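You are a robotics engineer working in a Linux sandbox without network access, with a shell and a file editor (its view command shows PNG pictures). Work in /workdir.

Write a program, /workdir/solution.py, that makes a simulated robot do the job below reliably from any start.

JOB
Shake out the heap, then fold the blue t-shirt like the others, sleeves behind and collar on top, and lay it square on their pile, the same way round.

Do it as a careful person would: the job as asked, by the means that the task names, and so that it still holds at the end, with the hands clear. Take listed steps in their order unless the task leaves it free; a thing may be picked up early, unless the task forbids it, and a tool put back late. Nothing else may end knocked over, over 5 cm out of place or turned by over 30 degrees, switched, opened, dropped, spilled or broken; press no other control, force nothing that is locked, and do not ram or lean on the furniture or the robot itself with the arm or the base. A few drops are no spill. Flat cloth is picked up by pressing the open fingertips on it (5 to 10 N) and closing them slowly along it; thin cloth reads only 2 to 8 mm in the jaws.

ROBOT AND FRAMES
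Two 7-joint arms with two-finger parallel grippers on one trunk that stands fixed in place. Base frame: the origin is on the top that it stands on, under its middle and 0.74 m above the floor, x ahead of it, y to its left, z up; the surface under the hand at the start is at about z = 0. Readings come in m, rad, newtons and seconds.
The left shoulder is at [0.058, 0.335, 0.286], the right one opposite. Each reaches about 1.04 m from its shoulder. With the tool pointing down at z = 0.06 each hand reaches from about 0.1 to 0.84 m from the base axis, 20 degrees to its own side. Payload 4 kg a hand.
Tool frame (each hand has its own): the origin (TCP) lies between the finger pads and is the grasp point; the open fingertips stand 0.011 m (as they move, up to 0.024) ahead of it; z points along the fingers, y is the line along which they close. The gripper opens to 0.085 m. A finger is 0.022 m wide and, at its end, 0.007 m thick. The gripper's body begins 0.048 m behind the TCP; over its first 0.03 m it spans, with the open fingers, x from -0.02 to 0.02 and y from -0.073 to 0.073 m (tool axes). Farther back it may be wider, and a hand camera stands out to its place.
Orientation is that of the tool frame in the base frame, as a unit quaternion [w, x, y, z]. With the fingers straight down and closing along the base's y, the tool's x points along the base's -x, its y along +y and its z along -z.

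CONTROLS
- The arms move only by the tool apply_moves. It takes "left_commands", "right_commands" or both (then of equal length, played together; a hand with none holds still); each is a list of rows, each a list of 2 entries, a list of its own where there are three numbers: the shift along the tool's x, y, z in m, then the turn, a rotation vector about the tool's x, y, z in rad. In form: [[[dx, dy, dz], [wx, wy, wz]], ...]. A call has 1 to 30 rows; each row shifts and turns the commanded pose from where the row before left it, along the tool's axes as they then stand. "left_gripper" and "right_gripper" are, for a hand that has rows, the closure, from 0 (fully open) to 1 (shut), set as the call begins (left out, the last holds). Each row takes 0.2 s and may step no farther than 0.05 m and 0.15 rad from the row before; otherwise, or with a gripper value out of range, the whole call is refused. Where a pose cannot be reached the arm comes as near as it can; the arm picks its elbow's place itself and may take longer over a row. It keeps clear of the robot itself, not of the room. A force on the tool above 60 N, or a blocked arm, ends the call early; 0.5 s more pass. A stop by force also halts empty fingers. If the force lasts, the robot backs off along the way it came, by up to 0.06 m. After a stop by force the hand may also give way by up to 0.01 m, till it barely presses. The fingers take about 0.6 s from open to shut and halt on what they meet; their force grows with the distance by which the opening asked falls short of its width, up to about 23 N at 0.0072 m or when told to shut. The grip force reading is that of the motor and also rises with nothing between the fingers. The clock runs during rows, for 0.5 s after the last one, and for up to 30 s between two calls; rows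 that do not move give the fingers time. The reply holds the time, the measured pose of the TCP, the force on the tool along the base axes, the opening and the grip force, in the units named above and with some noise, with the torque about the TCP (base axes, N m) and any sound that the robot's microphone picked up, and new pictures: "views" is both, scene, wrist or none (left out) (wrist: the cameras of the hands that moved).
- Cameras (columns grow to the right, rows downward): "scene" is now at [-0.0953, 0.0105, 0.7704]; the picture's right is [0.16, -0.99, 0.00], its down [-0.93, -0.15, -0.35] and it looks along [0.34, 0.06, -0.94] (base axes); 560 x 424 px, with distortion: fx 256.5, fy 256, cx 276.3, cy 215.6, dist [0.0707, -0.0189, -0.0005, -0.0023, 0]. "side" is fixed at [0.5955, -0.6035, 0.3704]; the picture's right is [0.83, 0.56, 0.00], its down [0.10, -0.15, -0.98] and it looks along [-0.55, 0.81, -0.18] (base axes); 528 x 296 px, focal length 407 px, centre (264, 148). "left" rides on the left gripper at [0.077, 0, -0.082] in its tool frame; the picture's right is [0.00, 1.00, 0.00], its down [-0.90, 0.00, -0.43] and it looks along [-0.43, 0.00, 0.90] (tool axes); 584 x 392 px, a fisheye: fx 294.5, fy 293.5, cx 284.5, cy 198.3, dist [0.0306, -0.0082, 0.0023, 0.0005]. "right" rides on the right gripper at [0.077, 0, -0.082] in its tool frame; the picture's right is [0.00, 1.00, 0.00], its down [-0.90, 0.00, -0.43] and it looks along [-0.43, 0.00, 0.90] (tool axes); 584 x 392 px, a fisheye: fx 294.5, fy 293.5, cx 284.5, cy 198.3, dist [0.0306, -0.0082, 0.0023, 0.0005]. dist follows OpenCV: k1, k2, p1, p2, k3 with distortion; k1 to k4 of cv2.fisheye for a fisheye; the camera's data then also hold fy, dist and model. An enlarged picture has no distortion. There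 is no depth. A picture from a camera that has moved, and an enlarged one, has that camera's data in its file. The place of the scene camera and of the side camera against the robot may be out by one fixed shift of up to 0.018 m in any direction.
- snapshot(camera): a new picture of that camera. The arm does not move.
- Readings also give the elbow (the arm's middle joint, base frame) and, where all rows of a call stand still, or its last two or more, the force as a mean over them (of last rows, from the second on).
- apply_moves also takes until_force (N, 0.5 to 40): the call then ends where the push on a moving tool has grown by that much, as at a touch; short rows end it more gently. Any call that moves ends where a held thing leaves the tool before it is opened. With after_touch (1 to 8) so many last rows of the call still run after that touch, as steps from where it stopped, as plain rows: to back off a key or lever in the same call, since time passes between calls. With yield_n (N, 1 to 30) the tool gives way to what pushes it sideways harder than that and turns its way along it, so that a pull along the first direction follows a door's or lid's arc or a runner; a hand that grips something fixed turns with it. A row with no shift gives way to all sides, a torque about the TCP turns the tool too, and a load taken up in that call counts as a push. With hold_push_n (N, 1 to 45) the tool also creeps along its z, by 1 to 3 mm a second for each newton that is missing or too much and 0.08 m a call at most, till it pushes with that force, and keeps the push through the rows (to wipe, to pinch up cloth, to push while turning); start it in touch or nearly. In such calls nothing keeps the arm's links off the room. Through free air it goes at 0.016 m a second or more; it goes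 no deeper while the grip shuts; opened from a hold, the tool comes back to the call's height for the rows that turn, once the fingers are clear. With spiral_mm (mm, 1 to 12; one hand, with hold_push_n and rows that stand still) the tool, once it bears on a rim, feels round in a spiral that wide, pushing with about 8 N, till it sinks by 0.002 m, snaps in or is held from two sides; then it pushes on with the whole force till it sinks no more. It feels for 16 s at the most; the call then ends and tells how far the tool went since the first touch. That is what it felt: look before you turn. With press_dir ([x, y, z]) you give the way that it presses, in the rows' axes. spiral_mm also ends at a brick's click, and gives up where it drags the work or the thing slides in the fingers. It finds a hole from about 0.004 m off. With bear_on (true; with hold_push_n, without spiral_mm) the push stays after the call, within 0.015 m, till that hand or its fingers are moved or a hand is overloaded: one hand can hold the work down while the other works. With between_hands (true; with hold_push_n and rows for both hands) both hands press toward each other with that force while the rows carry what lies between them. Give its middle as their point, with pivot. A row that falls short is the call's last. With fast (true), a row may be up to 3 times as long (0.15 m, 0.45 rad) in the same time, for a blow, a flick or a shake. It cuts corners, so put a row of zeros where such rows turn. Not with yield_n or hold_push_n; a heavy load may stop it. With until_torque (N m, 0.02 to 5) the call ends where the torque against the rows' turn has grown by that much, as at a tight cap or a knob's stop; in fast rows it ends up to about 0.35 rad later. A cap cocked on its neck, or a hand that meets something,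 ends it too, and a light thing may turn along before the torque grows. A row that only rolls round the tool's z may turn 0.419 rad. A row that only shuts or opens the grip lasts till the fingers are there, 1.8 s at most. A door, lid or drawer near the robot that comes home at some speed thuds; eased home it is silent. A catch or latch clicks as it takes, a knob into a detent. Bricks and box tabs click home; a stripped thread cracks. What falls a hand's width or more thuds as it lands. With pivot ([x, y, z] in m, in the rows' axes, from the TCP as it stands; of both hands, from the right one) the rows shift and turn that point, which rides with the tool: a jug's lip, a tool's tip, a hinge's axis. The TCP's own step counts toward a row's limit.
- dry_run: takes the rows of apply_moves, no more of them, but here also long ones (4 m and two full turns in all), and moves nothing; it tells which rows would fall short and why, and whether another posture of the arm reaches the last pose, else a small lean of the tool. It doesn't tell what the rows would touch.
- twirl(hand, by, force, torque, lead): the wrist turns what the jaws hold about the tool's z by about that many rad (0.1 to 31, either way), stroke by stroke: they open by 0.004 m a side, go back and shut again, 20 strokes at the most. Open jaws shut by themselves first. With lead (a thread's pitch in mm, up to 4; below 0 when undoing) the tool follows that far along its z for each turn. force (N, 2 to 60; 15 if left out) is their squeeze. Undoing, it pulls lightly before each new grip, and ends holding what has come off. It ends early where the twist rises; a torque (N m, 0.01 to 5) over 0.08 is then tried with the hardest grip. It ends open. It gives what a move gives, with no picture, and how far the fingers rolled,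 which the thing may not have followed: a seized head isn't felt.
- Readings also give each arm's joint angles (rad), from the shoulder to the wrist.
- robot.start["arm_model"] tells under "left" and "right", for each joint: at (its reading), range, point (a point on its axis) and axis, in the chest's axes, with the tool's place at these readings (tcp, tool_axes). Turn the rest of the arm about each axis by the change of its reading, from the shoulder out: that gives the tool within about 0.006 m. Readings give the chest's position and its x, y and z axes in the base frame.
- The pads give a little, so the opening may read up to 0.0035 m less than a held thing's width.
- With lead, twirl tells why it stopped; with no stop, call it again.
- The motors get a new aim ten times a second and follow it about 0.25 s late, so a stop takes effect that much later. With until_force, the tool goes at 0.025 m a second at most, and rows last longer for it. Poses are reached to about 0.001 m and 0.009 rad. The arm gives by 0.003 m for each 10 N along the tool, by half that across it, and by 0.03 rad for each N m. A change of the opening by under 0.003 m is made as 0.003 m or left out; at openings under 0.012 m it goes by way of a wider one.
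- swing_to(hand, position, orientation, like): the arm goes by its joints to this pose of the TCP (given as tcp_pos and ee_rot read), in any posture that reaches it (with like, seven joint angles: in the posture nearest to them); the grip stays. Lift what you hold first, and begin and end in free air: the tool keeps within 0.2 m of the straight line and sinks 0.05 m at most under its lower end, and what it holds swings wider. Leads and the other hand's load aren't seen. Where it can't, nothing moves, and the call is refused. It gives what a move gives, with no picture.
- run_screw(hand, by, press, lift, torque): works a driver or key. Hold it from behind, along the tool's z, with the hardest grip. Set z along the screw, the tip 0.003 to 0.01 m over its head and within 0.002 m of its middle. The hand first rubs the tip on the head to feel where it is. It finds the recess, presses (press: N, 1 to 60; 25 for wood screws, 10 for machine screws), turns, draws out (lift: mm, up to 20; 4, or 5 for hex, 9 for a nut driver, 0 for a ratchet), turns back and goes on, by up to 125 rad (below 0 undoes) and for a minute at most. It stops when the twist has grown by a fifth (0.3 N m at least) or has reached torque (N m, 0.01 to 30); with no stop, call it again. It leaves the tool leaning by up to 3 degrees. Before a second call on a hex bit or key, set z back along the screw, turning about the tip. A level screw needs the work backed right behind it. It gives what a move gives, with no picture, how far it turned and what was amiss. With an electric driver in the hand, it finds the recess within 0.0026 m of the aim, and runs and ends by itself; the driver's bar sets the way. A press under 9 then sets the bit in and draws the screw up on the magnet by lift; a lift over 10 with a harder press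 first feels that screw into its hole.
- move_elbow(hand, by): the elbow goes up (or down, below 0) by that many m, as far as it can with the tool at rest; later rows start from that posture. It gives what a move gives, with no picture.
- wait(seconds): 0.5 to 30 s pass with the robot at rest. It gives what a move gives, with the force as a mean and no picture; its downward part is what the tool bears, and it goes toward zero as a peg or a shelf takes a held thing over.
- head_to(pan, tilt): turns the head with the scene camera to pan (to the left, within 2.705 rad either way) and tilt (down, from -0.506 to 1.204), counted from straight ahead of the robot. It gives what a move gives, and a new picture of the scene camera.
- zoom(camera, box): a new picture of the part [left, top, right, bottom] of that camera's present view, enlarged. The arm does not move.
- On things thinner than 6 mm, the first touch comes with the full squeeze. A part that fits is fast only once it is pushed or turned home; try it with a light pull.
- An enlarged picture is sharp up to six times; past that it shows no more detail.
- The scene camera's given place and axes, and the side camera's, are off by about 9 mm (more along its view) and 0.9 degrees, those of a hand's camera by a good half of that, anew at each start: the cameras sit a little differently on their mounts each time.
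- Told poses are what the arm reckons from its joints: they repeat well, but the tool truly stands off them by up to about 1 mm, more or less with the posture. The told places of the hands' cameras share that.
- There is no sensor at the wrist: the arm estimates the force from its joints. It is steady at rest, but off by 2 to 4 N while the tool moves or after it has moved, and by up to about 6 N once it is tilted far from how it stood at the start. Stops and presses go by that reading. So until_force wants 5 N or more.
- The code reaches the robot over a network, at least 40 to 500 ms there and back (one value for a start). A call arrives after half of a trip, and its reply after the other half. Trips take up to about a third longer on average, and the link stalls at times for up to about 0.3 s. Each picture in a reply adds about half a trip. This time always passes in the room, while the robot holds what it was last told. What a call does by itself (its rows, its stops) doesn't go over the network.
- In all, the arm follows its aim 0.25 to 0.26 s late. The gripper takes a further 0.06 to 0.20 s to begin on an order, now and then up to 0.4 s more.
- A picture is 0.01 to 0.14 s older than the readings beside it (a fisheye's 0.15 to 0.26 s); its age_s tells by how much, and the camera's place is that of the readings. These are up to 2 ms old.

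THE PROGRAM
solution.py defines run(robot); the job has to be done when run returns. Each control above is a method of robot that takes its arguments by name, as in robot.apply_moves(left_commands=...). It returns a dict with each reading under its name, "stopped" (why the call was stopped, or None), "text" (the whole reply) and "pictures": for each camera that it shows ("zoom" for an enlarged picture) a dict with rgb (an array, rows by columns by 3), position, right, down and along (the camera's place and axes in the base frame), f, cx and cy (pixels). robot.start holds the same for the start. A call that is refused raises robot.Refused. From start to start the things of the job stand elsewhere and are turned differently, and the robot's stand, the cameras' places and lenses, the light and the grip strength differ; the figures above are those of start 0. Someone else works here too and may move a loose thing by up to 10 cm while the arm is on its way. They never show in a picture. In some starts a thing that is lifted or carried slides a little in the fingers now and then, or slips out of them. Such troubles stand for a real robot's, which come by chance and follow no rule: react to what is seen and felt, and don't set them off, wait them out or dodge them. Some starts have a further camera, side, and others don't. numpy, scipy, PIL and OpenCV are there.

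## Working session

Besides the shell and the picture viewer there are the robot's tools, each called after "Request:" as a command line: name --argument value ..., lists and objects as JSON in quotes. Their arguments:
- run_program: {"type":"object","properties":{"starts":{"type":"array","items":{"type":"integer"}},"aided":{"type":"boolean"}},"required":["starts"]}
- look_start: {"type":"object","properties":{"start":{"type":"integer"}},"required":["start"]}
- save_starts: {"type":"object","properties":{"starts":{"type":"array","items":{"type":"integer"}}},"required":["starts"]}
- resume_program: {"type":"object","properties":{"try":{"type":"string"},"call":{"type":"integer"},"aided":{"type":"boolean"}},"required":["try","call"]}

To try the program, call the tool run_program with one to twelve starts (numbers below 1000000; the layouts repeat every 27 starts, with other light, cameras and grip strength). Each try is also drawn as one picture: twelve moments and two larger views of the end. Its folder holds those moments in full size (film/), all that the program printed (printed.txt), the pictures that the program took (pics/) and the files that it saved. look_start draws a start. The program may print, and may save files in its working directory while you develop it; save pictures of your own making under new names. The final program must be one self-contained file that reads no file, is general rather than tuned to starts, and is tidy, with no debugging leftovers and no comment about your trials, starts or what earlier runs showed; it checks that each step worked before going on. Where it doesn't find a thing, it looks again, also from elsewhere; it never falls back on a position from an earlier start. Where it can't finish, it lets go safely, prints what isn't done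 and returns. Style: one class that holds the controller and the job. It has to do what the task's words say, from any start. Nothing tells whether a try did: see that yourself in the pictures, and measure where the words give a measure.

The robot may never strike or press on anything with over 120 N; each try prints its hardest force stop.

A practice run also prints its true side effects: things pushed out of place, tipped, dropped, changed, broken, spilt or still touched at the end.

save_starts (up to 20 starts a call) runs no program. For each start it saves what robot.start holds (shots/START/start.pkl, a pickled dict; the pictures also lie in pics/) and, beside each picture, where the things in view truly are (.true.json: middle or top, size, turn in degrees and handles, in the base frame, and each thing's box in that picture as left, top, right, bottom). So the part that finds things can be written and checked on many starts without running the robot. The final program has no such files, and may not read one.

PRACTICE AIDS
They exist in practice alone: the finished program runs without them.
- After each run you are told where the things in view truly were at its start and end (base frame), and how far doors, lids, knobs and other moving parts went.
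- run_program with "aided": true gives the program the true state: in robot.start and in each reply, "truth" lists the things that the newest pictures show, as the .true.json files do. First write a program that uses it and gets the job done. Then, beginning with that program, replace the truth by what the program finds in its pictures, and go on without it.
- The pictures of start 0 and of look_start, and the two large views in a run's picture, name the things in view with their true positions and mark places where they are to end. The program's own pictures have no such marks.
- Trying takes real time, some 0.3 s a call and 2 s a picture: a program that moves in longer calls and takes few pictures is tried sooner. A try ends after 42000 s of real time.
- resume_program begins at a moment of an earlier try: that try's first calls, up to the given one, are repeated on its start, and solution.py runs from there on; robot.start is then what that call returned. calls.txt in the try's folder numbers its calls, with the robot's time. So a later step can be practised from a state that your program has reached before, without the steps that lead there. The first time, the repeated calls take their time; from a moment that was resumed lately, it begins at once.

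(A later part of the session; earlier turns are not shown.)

View /tmp/a.png

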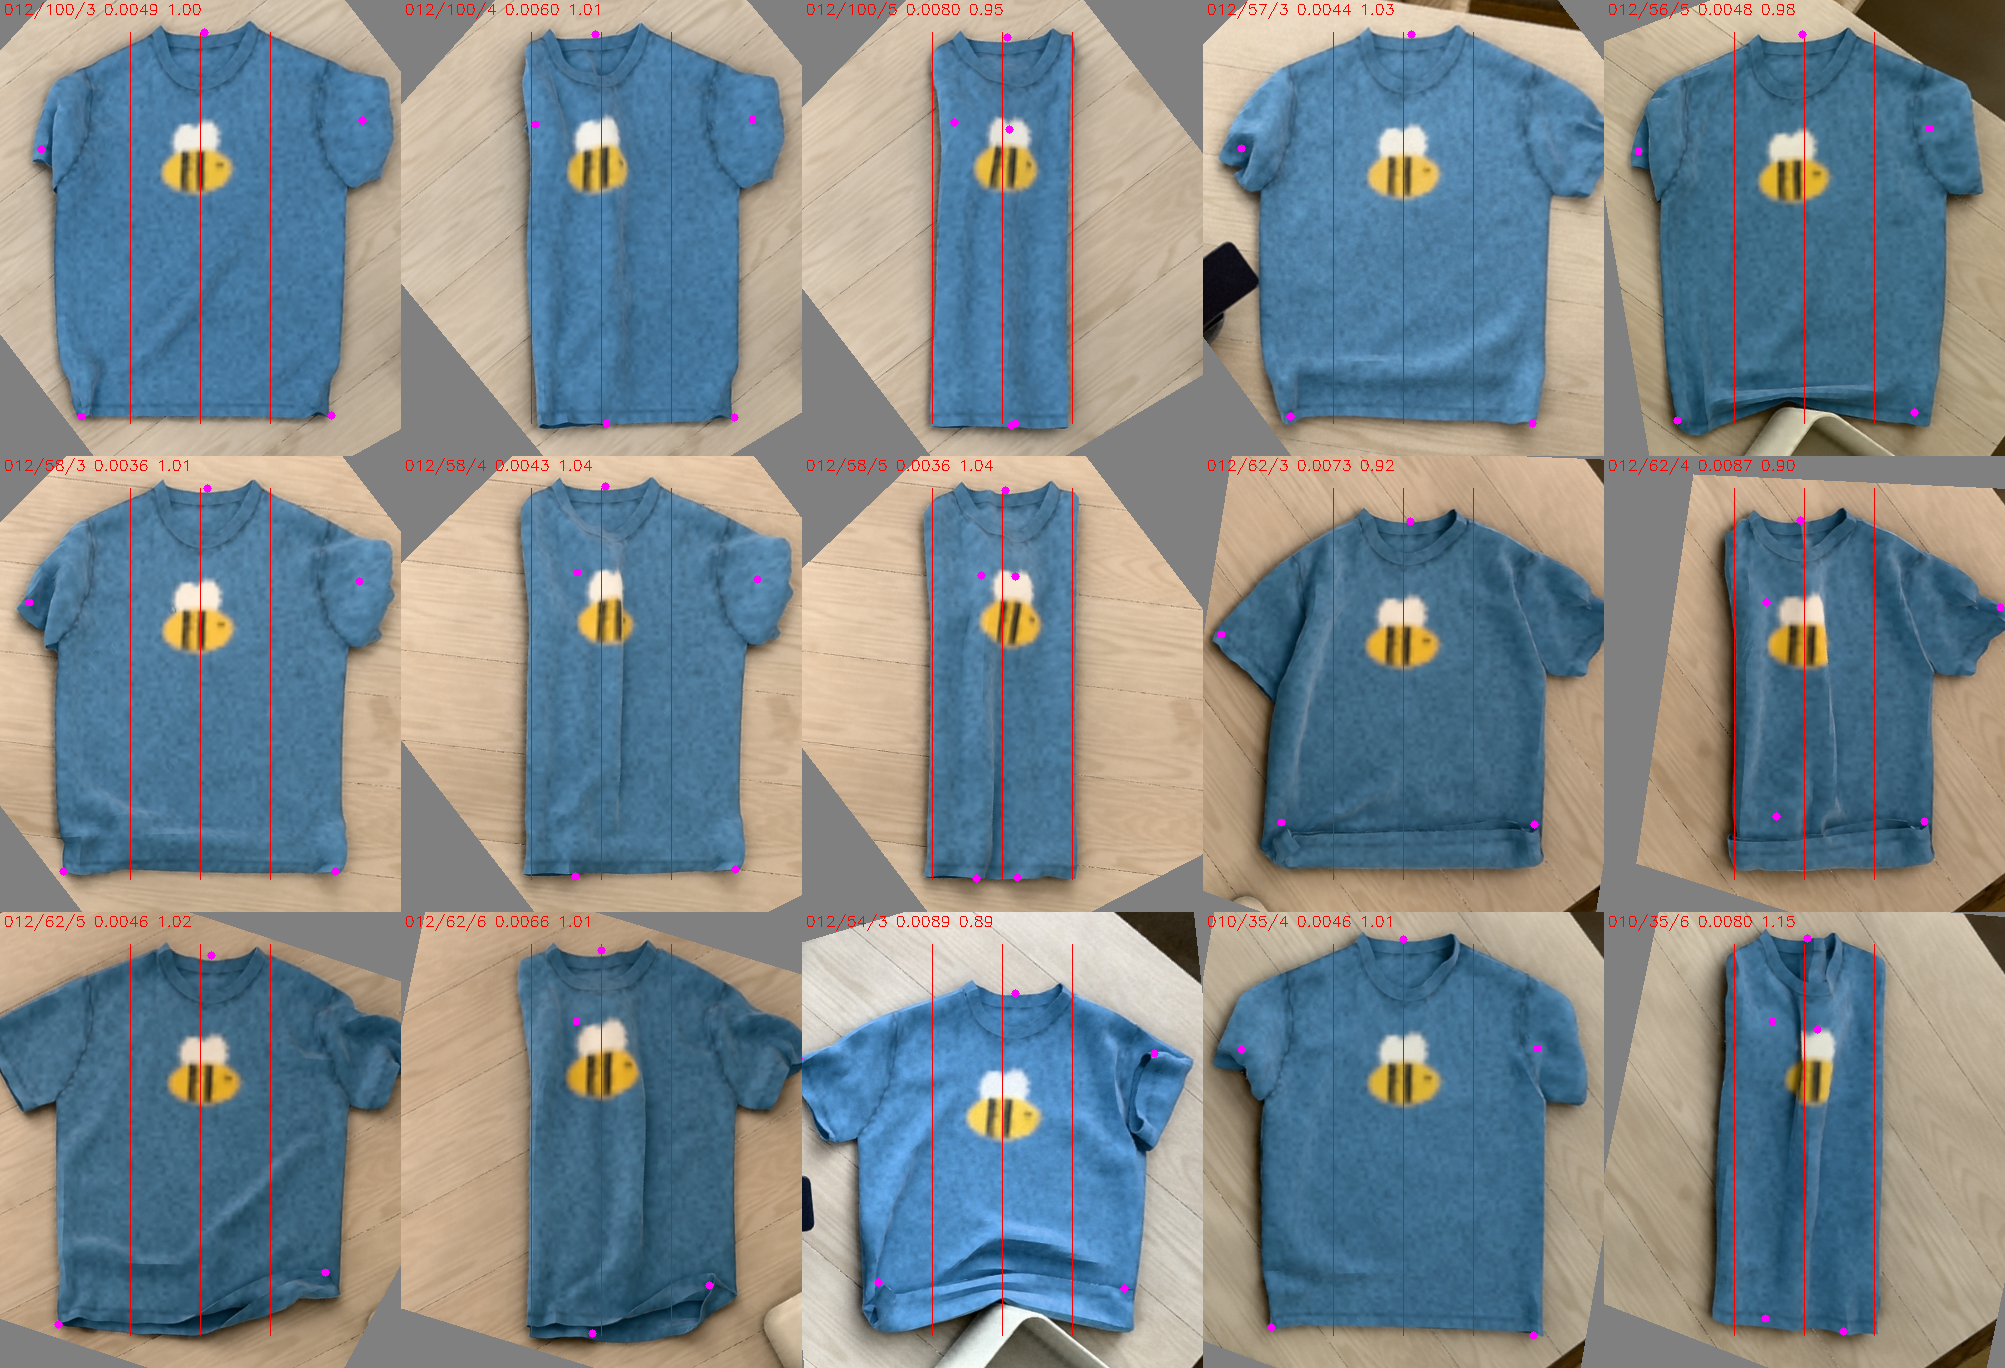

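```bash
cd /workdir/dev; wc -l src/*; cat src/a_head.py src/b_motion.py
```

```text
  132 src/a_head.py
  268 src/b_motion.py
  305 src/c_see.py
   69 src/d_room.py
  244 src/e_cloth.py
  155 src/f_job.py
 1173 total
"""Shakes out a heaped blue t-shirt, folds it like those on the pile and lays it on top of them."""
import itertools
from types import SimpleNamespace

import cv2
import numpy as np
from scipy.ndimage import map_coordinates
from scipy.optimize import least_squares, minimize
from scipy.spatial.transform import Rotation

HANDS = ("left", "right")
SIDE = {"left": 1, "right": -1}

# The robot: link lengths, and balls (x, y, z, radius) that stand for its shape.
UPPER_ARM, FOREARM, WRIST_TO_TCP, TCP_TO_TIP, FULL_GAP = 0.4208, 0.3143, 0.3095, 0.024, 0.085
HAND_BALLS = np.array([
    [0, 0.015, 0.008, 0.014], [0, -0.015, 0.008, 0.014], [0, 0.024, -0.03, 0.018], [0, -0.024, -0.03, 0.018],
    [0, 0.036, -0.068, 0.026], [0, -0.036, -0.068, 0.026], [0, 0, -0.115, 0.042], [0.077, 0, -0.092, 0.038],
    [0.055, 0, -0.16, 0.04], [0, 0, -0.18, 0.046], [0, 0, -0.245, 0.046], [0, 0, -0.31, 0.052]])
UPPER_ARM_BALLS = np.array([[0.32, 0, 0, 0.06], [0.24, 0, 0, 0.06], [0.16, 0.015, 0, 0.062], [0.08, 0.01, 0, 0.058],
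                            [0, 0.03, 0, 0.06], [0, -0.015, 0, 0.06]])
ARM_RADII = np.r_[HAND_BALLS[:, 3], 0.045, 0.045, 0.05, 0.055, UPPER_ARM_BALLS[:, 3]]
JOINT_MARGINS = np.array([[0.12, 0.1, 0.12, 0.35, 0.15, 0.12, 0.15], [-0.12, -0.1, -0.12, -0.08, -0.15, -0.12, -0.15]]).T
STEEPEST_LEAN = 0.95
MAST_BALLS = np.array(
    [[0, 0, 0.02, 0.05], [0, 0, 0.07, 0.045], [0.055, 0, 0.095, 0.035], [-0.055, 0, 0.095, 0.035], [-0.09, 0, 0.8, 0.09]]
    + [[-0.17 * (z - 0.1), 0, z, 0.034 - 0.033 * z] for z in np.arange(0.15, 0.73, 0.05)])
PARK = {hand: np.array([0.33, 0.54 * SIDE[hand]]) for hand in HANDS}
PARK_HEIGHT, HANG_HEIGHT, FETCH_HEIGHT = 0.23, 0.47, 0.38
PASSAGE = ((0.17, 0.14), (0, 0.165))
FRONT_VIEW = dict(pan=0.0, tilt=1.05)

# How far a waypoint lets the tool stray: in yaw, in lean and from level fingertips (rad), and from its place (m).
FREE, LOOSE, HANG, CARRY = (1.0, 0.6, 9, 0), (0.7, 0.45, 9, 0), (0.45, 0.6, 9, 0.012), (0.3, 0.45, 9, 0)
PLACE, PINCH, FIXED, ROAM = (0.12, 0.25, 9, 0), (0.12, 0.35, 0.01, 0), (0.004, 0.004, 9, 0), (1.5, 0.6, 9, 0.025)

# The things. A t-shirt's outline is given as (along, across), from the middle of its hem.
BASIN_HALF, BASIN_HEIGHT = np.array([0.1475, 0.1125]), 0.085
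PILE_HEIGHT, COLLAR_RISE = 0.04, 0.012
HALF_OUTLINE = np.array([[0, 0.154], [0.24, 0.158], [0.25, 0.195], [0.305, 0.215], [0.38, 0.165], [0.415, 0.068], [0.43, 0.05], [0.416, 0.02]])
OUTLINE = np.vstack([HALF_OUTLINE, HALF_OUTLINE[::-1] * [1, -1]])
SHIRT_LENGTH, HEM_WIDTH = OUTLINE[:, 0].max(), 2 * OUTLINE[0, 1]
SHIRT_AREA = cv2.contourArea(OUTLINE.astype(np.float32))
STATIONS = np.arange(0.05, 0.38, 0.02)
CELL = 0.003


class Unfinished(Exception):
    """The job cannot be carried on."""


class Setback(Exception):
    """A step went wrong, so the shirt has to be looked at afresh."""


class Blocked(Setback):
    """A step cannot be done with the shirt where it lies."""


def unit(angle):
    return np.stack([np.cos(angle), np.sin(angle)], -1)


def bearing(vector):
    return np.arctan2(vector[..., 1], vector[..., 0])


def length(vector):
    return np.linalg.norm(vector, axis=-1)


def wrap(angle):
    return (angle + np.pi) % (2 * np.pi) - np.pi


def turned(points, angle):
    """Plane points turned about the origin."""
    x, y = np.moveaxis(np.asarray(points, float), -1, 0)
    return np.stack([x * np.cos(angle) - y * np.sin(angle), x * np.sin(angle) + y * np.cos(angle)], -1)


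def lifted(places, height):
    return np.concatenate([places, np.full_like(places[..., :1], height)], -1)


def box(centre, angle, half, height=0.0):
    return SimpleNamespace(centre=np.array(centre, float), angle=angle, half=np.array(half, float), height=height)


def local(frame, points):
    return turned(points - frame.centre, -frame.angle)


def placed(frame, points):
    return frame.centre + turned(points, frame.angle)


def box_distance(shape, points):
    """Distance of plane points from a rectangle, negative inside it."""
    over = np.abs(local(shape, points)) - shape.half
    return length(np.maximum(over, 0)) + np.minimum(over.max(-1), 0)


def box_corners(shape):
    return placed(shape, shape.half * [[1, 1], [-1, 1], [-1, -1], [1, -1]])


def along_edges(polygon, count):
    """So many evenly spaced points round a polygon."""
    ring = np.vstack([polygon, polygon[:1]])
    run = np.r_[0, np.cumsum(length(np.diff(ring, axis=0)))]
    at = np.linspace(0, run[-1], count, endpoint=False)
    return np.stack([np.interp(at, run, ring[:, 0]), np.interp(at, run, ring[:, 1])], -1)


def waypoint(place, height, yaw, freedom, lean=(0, 0)):
    """A place for the fingertips. The jaws close across the yaw; the wrist would like to lean that way."""
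    return np.r_[place, height, yaw, lean, freedom]


class ShirtFolder:
    def __init__(self, robot):
        self.robot, self.state = robot, robot.start
        self.model = {hand: SimpleNamespace(**{key: np.array(value) for key, value in model.items()})
                      for hand, model in robot.start["arm_model"].items() if hand in HANDS}
        self.chest = np.array(robot.start["chest position"])
        self.shoulder = {hand: self.chest + np.r_[model.point[0, :2], model.point[1, 2]] for hand, model in self.model.items()}
        columns = [[*self.shoulder[hand][:2], z, 0.05 + 0.04 * z] for hand in HANDS for z in np.linspace(0.04, 0.29, 5)]
        self.body = np.vstack([MAST_BALLS, columns])
        self.mount = {camera: np.zeros(9) for camera in ("scene",) + HANDS}
        self.view = self.table = self.basin = self.basin_way = self.pile = None
        self.tucked = None

    # ---- Planning: the fingertips' way is given, the arms' postures along it are chosen ----

    def azimuth(self, hand, place):
        return bearing(np.asarray(place)[..., :2] - self.shoulder[hand][:2])

    def posture(self, hand, joints):
        """The tool's pose at these joint angles, the joints' axes, and balls that stand for the arm."""
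        model = self.model[hand]
        turns = Rotation.from_rotvec(((joints - model.at)[..., None] * model.axis).reshape(-1, 3)).as_matrix()
        frame, place = np.broadcast_to(np.eye(3), (*joints.shape[:-1], 3, 3)), self.chest
        points, hinges = [], []
        for turn, link, axis in zip(np.moveaxis(turns.reshape(*joints.shape, 3, 3), -3, 0),
                                    np.diff(model.point, axis=0, prepend=0), model.axis):
            place = place + frame @ link
            points.append(place), hinges.append(frame @ axis)
            frame = frame @ turn
        tcp, axes = place + frame @ (model.tcp - model.point[6]), frame @ model.tool_axes.T
        balls = [tcp[..., None, :] + HAND_BALLS[:, :3] @ np.swapaxes(axes, -1, -2),
                 points[5][..., None, :] + np.linspace(0.25, 1, 4)[:, None] * (points[3] - points[5])[..., None, :],
                 points[1][..., None, :] + UPPER_ARM_BALLS[:, :2] @ np.stack([(points[3] - points[1]) / UPPER_ARM, hinges[1]], -2)]
        return SimpleNamespace(joints=joints, tcp=tcp, axes=axes, points=np.stack(points, -2), hinges=np.stack(hinges, -2),
                               balls=np.concatenate(balls, -2))

    def elbow_up(self, hand, route):
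        """Rough joint angles along a route, with the tool upright and the arm in front of the mast."""
        arm = route[:, :3] + (0, 0, WRIST_TO_TCP + TCP_TO_TIP) - self.shoulder[hand]
        azimuth, radius = np.unwrap(bearing(arm)), np.maximum(length(arm[:, :2]), 0.26)
        behind = (SIDE[hand] * route[:, 1] < 0) & (SIDE[hand] * azimuth < -1.5)
        azimuth[behind], radius[behind] = np.maximum(SIDE[hand] * azimuth[behind], -1.75) * SIDE[hand], 0.53
        chord = np.minimum(np.hypot(radius, arm[:, 2]), 0.68)
        pitch = np.arctan2(radius, arm[:, 2]) - np.arccos((UPPER_ARM ** 2 + chord ** 2 - FOREARM ** 2) / (2 * UPPER_ARM * chord))
        bend = np.arccos((chord ** 2 - UPPER_ARM ** 2 - FOREARM ** 2) / (2 * UPPER_ARM * FOREARM))
        spin, zero = np.sign(self.model[hand].axis[0, 2]), 0 * pitch
        return np.stack([spin * azimuth, pitch, zero, bend, zero, np.pi - pitch - bend, spin * (route[:, 3] - azimuth - np.pi)], -1)

    @staticmethod
    def overlap(balls, radii, others, other_radii):
        """How far each ball comes too near to the nearest of the others."""
        squares = (balls ** 2).sum(-1)[..., None] + (others ** 2).sum(-1)[..., None, :] - 2 * balls @ np.swapaxes(others, -1, -2)
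        return np.maximum(0.012 + radii - (np.sqrt(np.abs(squares)) - other_radii).min(-1), 0) / 0.004

    @staticmethod
    def headroom(balls, things):
        """How far each ball of an arm is from the things and, unless it stands for a finger, from the table."""
        gaps = [np.maximum(box_distance(thing, balls[..., :2]), balls[..., 2] - thing.height) for thing in things]
        return np.min(gaps + [balls[..., 2] + np.where(np.arange(len(ARM_RADII)) < 4, 1, 0.008)], 0) - ARM_RADII

    def strain(self, hand, arm, route, things):
        """What speaks against an arm's postures along a route, as residuals for each waypoint."""
        _, jaws, down = np.moveaxis(arm.axes, -1, 0)
        limits = self.model[hand].range + JOINT_MARGINS
        excess = np.concatenate([
            (np.abs(arm.joints - limits.mean(1)) - np.ptp(limits, axis=1) / 2) / 0.04,
            (0.6 - np.hypot(arm.joints[..., [1, 5]], np.cos(arm.joints[..., [2, 4]]))) / 0.08,
            (0.016 - self.headroom(arm.balls, things)) / 0.004, (down[..., 2:] + np.cos(STEEPEST_LEAN)) / 0.04], -1)
        return np.concatenate([
            (arm.tcp + TCP_TO_TIP * down - route[:, :3]) / (0.003 + route[:, 9:]),
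            (down + np.c_[np.sin(route[:, 4:6]), np.cos(length(route[:, 4:6]))]) / route[:, 7:8],
            wrap(bearing(jaws) - np.pi / 2 - route[:, 3])[..., None] / route[:, 6:7], jaws[..., 2:] / route[:, 8:9],
            arm.joints[..., [4, 6]] / 6, np.maximum(excess, 0),
            self.overlap(arm.balls[..., :18, :], ARM_RADII[:18], self.body[:, :3], self.body[:, 3]),
            self.overlap(arm.balls[..., :10, :], ARM_RADII[:10], arm.balls[..., 16:, :], ARM_RADII[16:])], -1)

    def draft(self, routes, onward=False, handicap=0):
        """A rough plan, with more waypoints between the given ones. Onward ones start from the arms' present postures."""
        keys = [0]
        for step in np.abs(np.diff(np.array(list(routes.values())), axis=1)).max(0):
            keys.append(keys[-1] + int(max(length(step[:3]) / 0.11, step[3] / 0.7)) + 1)
        plan = SimpleNamespace(hands=tuple(routes), keys=keys, onward=onward, handicap=handicap, routes={}, arms={})
        for hand, route in routes.items():
            route, column = np.array(route), self.shoulder[hand][:2]
            table = np.c_[route, np.unwrap(self.azimuth(hand, route)), length(route[:, :2] - column), route[:, 6] == FREE[0]]
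            *dense, azimuth, radius, free = (np.interp(np.arange(keys[-1] + 1), keys, entry) for entry in table.T)
            plan.routes[hand] = dense = np.transpose(dense)
            dense[free > 0, :2] = (column + radius[:, None] * unit(azimuth))[free > 0]
            joints = self.elbow_up(hand, dense)
            if onward:
                joints[:, 1] *= np.sign(np.cos(self.joints(hand)[2]))
                joints += self.joints(hand) - joints[0]
            plan.arms[hand] = self.posture(hand, joints)
        return plan

    def refine(self, plan, things, rounds):
        """Fits a plan's joint angles to its routes by damped Gauss-Newton steps.

        The arms follow rows with the least joint motion, so swinging an elbow round under a still tool is costly here."""
        joints = np.hstack([plan.arms[hand].joints for hand in plan.hands])
        count, width = joints.shape
        parts = {hand: slice(7 * index, 7 * index + 7) for index, hand in enumerate(plan.hands)}
        idle = [self.posture(hand, self.joints(hand)).balls for hand in HANDS if hand not in parts]
        nudges, index = np.vstack([np.zeros(width), 1e-4 * np.eye(width)])[:, None], np.arange(count)

        def judge(candidate):
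            arms = {hand: self.posture(hand, (candidate + nudges)[..., part]) for hand, part in parts.items()}
            one, other = [arm.balls for arm in arms.values()] + idle
            terms = np.concatenate([self.strain(hand, arm, plan.routes[hand], things) for hand, arm in arms.items()]
                                   + [self.overlap(one, ARM_RADII, other, ARM_RADII)], -1)
            stiffness = np.tile(np.eye(width) / 0.5 ** 2, (count - 1, 1, 1))
            for hand, arm in arms.items():
                points, hinges = ((entry[0, 1:] + entry[0, :-1]) / 2 for entry in (arm.points, arm.hinges))
                swing = np.linalg.svd(np.concatenate([np.cross(hinges, points), hinges], -1))[0][..., -1] / 0.04
                stiffness[:, parts[hand], parts[hand]] += swing[:, None] * swing[..., None]
            steps = np.diff(candidate, axis=0)
            pulls = np.einsum("nij,nj->ni", stiffness, steps)
            return (terms[0] ** 2).sum() + (pulls * steps).sum(), terms, stiffness, pulls

        best, damping = judge(joints), 100.0
        for _ in range(rounds):
            cost, terms, stiffness, pulls = best
            slopes = (terms[1:] - terms[0]) / 1e-4
            normal = np.zeros((count, width, count, width))
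            normal[index, :, index] = np.einsum("inm,jnm->nij", slopes, slopes) + damping * np.eye(width)
            normal[0, :, 0] += 1e9 * plan.onward * np.eye(width)
            for first, second in itertools.product((0, 1), repeat=2):
                normal[index[:-1] + first, :, index[:-1] + second] += stiffness * (-1) ** (first + second)
            gradient = np.einsum("inm,nm->ni", slopes, terms[0]) - np.diff(pulls, axis=0, prepend=0, append=0)
            step = np.linalg.solve(normal.reshape(joints.size, -1), -gradient.ravel()).reshape(joints.shape)
            step /= np.maximum(np.abs(step).max(1, keepdims=True) / 0.4, 1)
            trial = judge(joints + step)
            if trial[0] >= cost:
                damping *= 5
                continue
            joints, best, damping = joints + step, trial, damping / 3
            if trial[0] > 0.995 * cost and damping < 10:
                break
        plan.cost, plan.strain, plan.terms, plan.clear = best[0], (best[1][0] ** 2).sum(-1).max(), best[1][0], True
        for hand, part in parts.items():
            plan.arms[hand] = arm = self.posture(hand, joints[:, part])
            miss = (plan.routes[hand][:, :3] - TCP_TO_TIP * arm.axes[..., 2] - arm.tcp) * (plan.routes[hand][:, 9:] == 0)
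            arm.tcp = arm.tcp + miss
            plan.clear &= length(miss).max() < 0.02 and self.headroom(arm.balls + miss[:, None], things).min() > 0.004
        return plan

    def easiest(self, drafts, things):
        """The best of some drafts, refined."""
        for rounds, kept in ((8, 3), (40, 1)):
            drafts = sorted((self.refine(plan, things, rounds) for plan in drafts), key=lambda plan: plan.cost + plan.handicap)[:kept]
        return drafts[0]

    def parked(self, hand, near=None):
        """The waypoint off to the side, with the wrist rolled as it is at the waypoint near."""
        roll = 0 if near is None else np.clip(near[3] - self.azimuth(hand, near) - np.pi, -2.6, 2.6)
        return waypoint(PARK[hand], PARK_HEIGHT, self.azimuth(hand, PARK[hand]) + np.pi + roll, FREE)

    def drafts(self, choices, back=True, flip=np.pi):
        """Drafts from the parking places along each choice of routes, for all flips of the yaws that the wrists allow."""
        found = []
        for routes in choices:
            variants = []
            for hand, route in routes.items():
                route = np.array(route)
                roll = self.elbow_up(hand, route)[route[:, 6] < LOOSE[0], 6] * np.sign(self.model[hand].axis[0, 2])
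                turns = [turn for turn in flip * np.arange(-6, 7) if np.abs(roll + turn).max() < 3.6]
                flipped = [route + turn * np.eye(10)[3] for turn in turns or [-flip * np.round(roll.mean() / flip)]]
                variants.append([[self.parked(hand, r[0]), *r] + [self.parked(hand, r[-1])] * back for r in flipped])
            found += [self.draft(dict(zip(routes, variant))) for variant in itertools.product(*variants)]
        return found

    # ---- Moving ----

    def call(self, control, **arguments):
        try:
            reply = getattr(self.robot, control)(**arguments)
        except self.robot.Refused as refusal:
            self.state = self.robot.wait(seconds=0.5)
            raise Blocked(f"{control} was refused: {refusal}") from refusal
        if "left_tcp_pos" in reply:
            self.state = reply
        return reply

    def joints(self, hand):
        return np.array(self.state[hand + "_joint angles"])

    def pose(self, hand):
        return np.array(self.state[hand + "_tcp_pos"]), Rotation.from_quat(np.roll(self.state[hand + "_ee_rot"], -1))

    def here(self, hand):
        """The hand's present pose as a waypoint."""
        tcp, rotation = self.pose(hand)
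        _, jaws, down = rotation.as_matrix().T
        usual = self.azimuth(hand, tcp) + np.pi + np.sign(self.model[hand].axis[0, 2]) * self.joints(hand)[4::2].sum()
        tip = tcp + TCP_TO_TIP * down
        return waypoint(tip[:2], tip[2], usual + wrap(bearing(jaws) - np.pi / 2 - usual), CARRY, np.arcsin(-down[:2]))

    def rows(self, poses, step):
        """Rows from where the hands stand through poses, a list of (TCP, rotation) for each hand."""
        rows = {hand: [] for hand in poses}
        last = {hand: self.pose(hand) for hand in poses}
        for goals in zip(*poses.values()):
            moves = {hand: (goal[0] - last[hand][0], (last[hand][1].inv() * goal[1]).as_rotvec())
                     for hand, goal in zip(poses, goals)}
            count = int(max(max(length(shift) / step, length(turn) / max(3 * step, 0.1)) for shift, turn in moves.values())) + 1
            for hand, goal in zip(poses, goals):
                shift, turn = moves[hand]
                frames = last[hand][1] * Rotation.from_rotvec(np.arange(count)[:, None] / count * turn)
                rows[hand] += [[row.tolist(), (turn / count).tolist()] for row in frames.inv().apply(shift / count)]
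                last[hand] = goal
        return rows

    def move(self, poses, step=0.049, gap=None, rest=0, **options):
        """Moves through poses after some rows of rest; gap sets the jaws as the move begins. A load goes in short stages."""
        rows = self.rows(poses, step)
        rows = {hand: [[[0, 0, 0], [0, 0, 0]]] * rest + rows[hand] for hand in rows}
        if gap is not None:
            options.update({hand + "_gripper": max(1 - gap / FULL_GAP, 0) for hand in rows})
        count, loaded = len(next(iter(rows.values()))), min(self.state[hand + "_finger_gap"] for hand in rows) < 0.012
        stage = 8 if "until_force" in options else 10 if loaded else 30
        for part in np.array_split(np.arange(count), -(-count // stage)):
            reply = self.call("apply_moves", **{hand + "_commands": [rows[hand][i] for i in part] for hand in rows}, **options)
            if reply["stopped"] or "out of reach" in reply["text"]:
                break
        return reply

    def shifted(self, shifts):
        """Poses for moves of the hands, by lists of shifts from where they stand."""
        return {hand: [(self.pose(hand)[0] + shift, self.pose(hand)[1]) for shift in shifts[hand]] for hand in shifts}

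    @staticmethod
    def stretch_of(plan, first, last):
        """A plan's poses from its waypoint first to its waypoint last, forward or backward, without the first."""
        sense = 1 if last > first else -1
        span = range(plan.keys[first] + sense, plan.keys[last] + sense, sense)
        return {hand: [(arm.tcp[i], Rotation.from_matrix(arm.axes[i])) for i in span] for hand, arm in plan.arms.items()}

    def travel(self, poses, **options):
        """Moves through poses to the last one, even if something slips from the jaws or an arm lags on the way."""
        for _ in range(3):
            reply = self.move(poses, **options)
            gaps = np.max([length([tcp for tcp, _ in poses[hand]] - self.pose(hand)[0]) for hand in poses], 0)
            if gaps[-1] < 0.015 and not reply["stopped"]:
                return reply
            if reply["stopped"] and "left the tool" not in reply["stopped"]:
                break
            poses = {hand: poses[hand][min(gaps.argmin() + 1, len(gaps) - 1):] for hand in poses}
        raise Blocked(reply["stopped"] or "an arm fell short")

    def follow(self, plan, first, last, **options):
        return self.travel(self.stretch_of(plan, first, last), **options)

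    def retrace(self, plan, first, last):
        """Goes back to a plan's waypoint first, from wherever the hands stand on the way to its waypoint last."""
        poses = self.stretch_of(plan, last, first)
        nearest = np.max([length([tcp for tcp, _ in poses[hand]] - self.pose(hand)[0]) for hand in poses], 0).argmin()
        self.travel({hand: poses[hand][nearest:] for hand in poses}, step=0.035)

    def swing(self, hand, arm, index=0):
        """Takes an arm by its joints to one of its planned postures."""
        orientation = np.roll(Rotation.from_matrix(arm.axes[index]).as_quat(), 1)
        return self.call("swing_to", hand=hand, position=arm.tcp[index].tolist(), orientation=orientation.tolist(),
                         like=arm.joints[index].tolist())

    def set_out(self, plan, **options):
        """Takes the parked hands to a plan's first waypoint."""
        if not plan.clear:
            raise Blocked("there is no room for the hands")
        for hand, arm in plan.arms.items():
            self.swing(hand, arm)
        return self.follow(plan, 0, 1, **options)

    def park(self):
        """Lets go, lifts the hands clear and takes them aside."""
        away = [hand for hand in HANDS if length(self.pose(hand)[0][:2] - PARK[hand]) > 0.03]
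        for hand in away:
            rise = max(0.2 - self.pose(hand)[0][2], 0)
            self.move(self.shifted({hand: [(0, 0, rise)]}), gap=max(self.state[hand + "_finger_gap"], 0.03), rest=1)
        for hand in sorted(away, key=lambda hand: -SIDE[hand] * self.pose(hand)[0][1]):
            self.swing(hand, self.posture(hand, self.elbow_up(hand, np.array([self.parked(hand, self.here(hand))]))))
```

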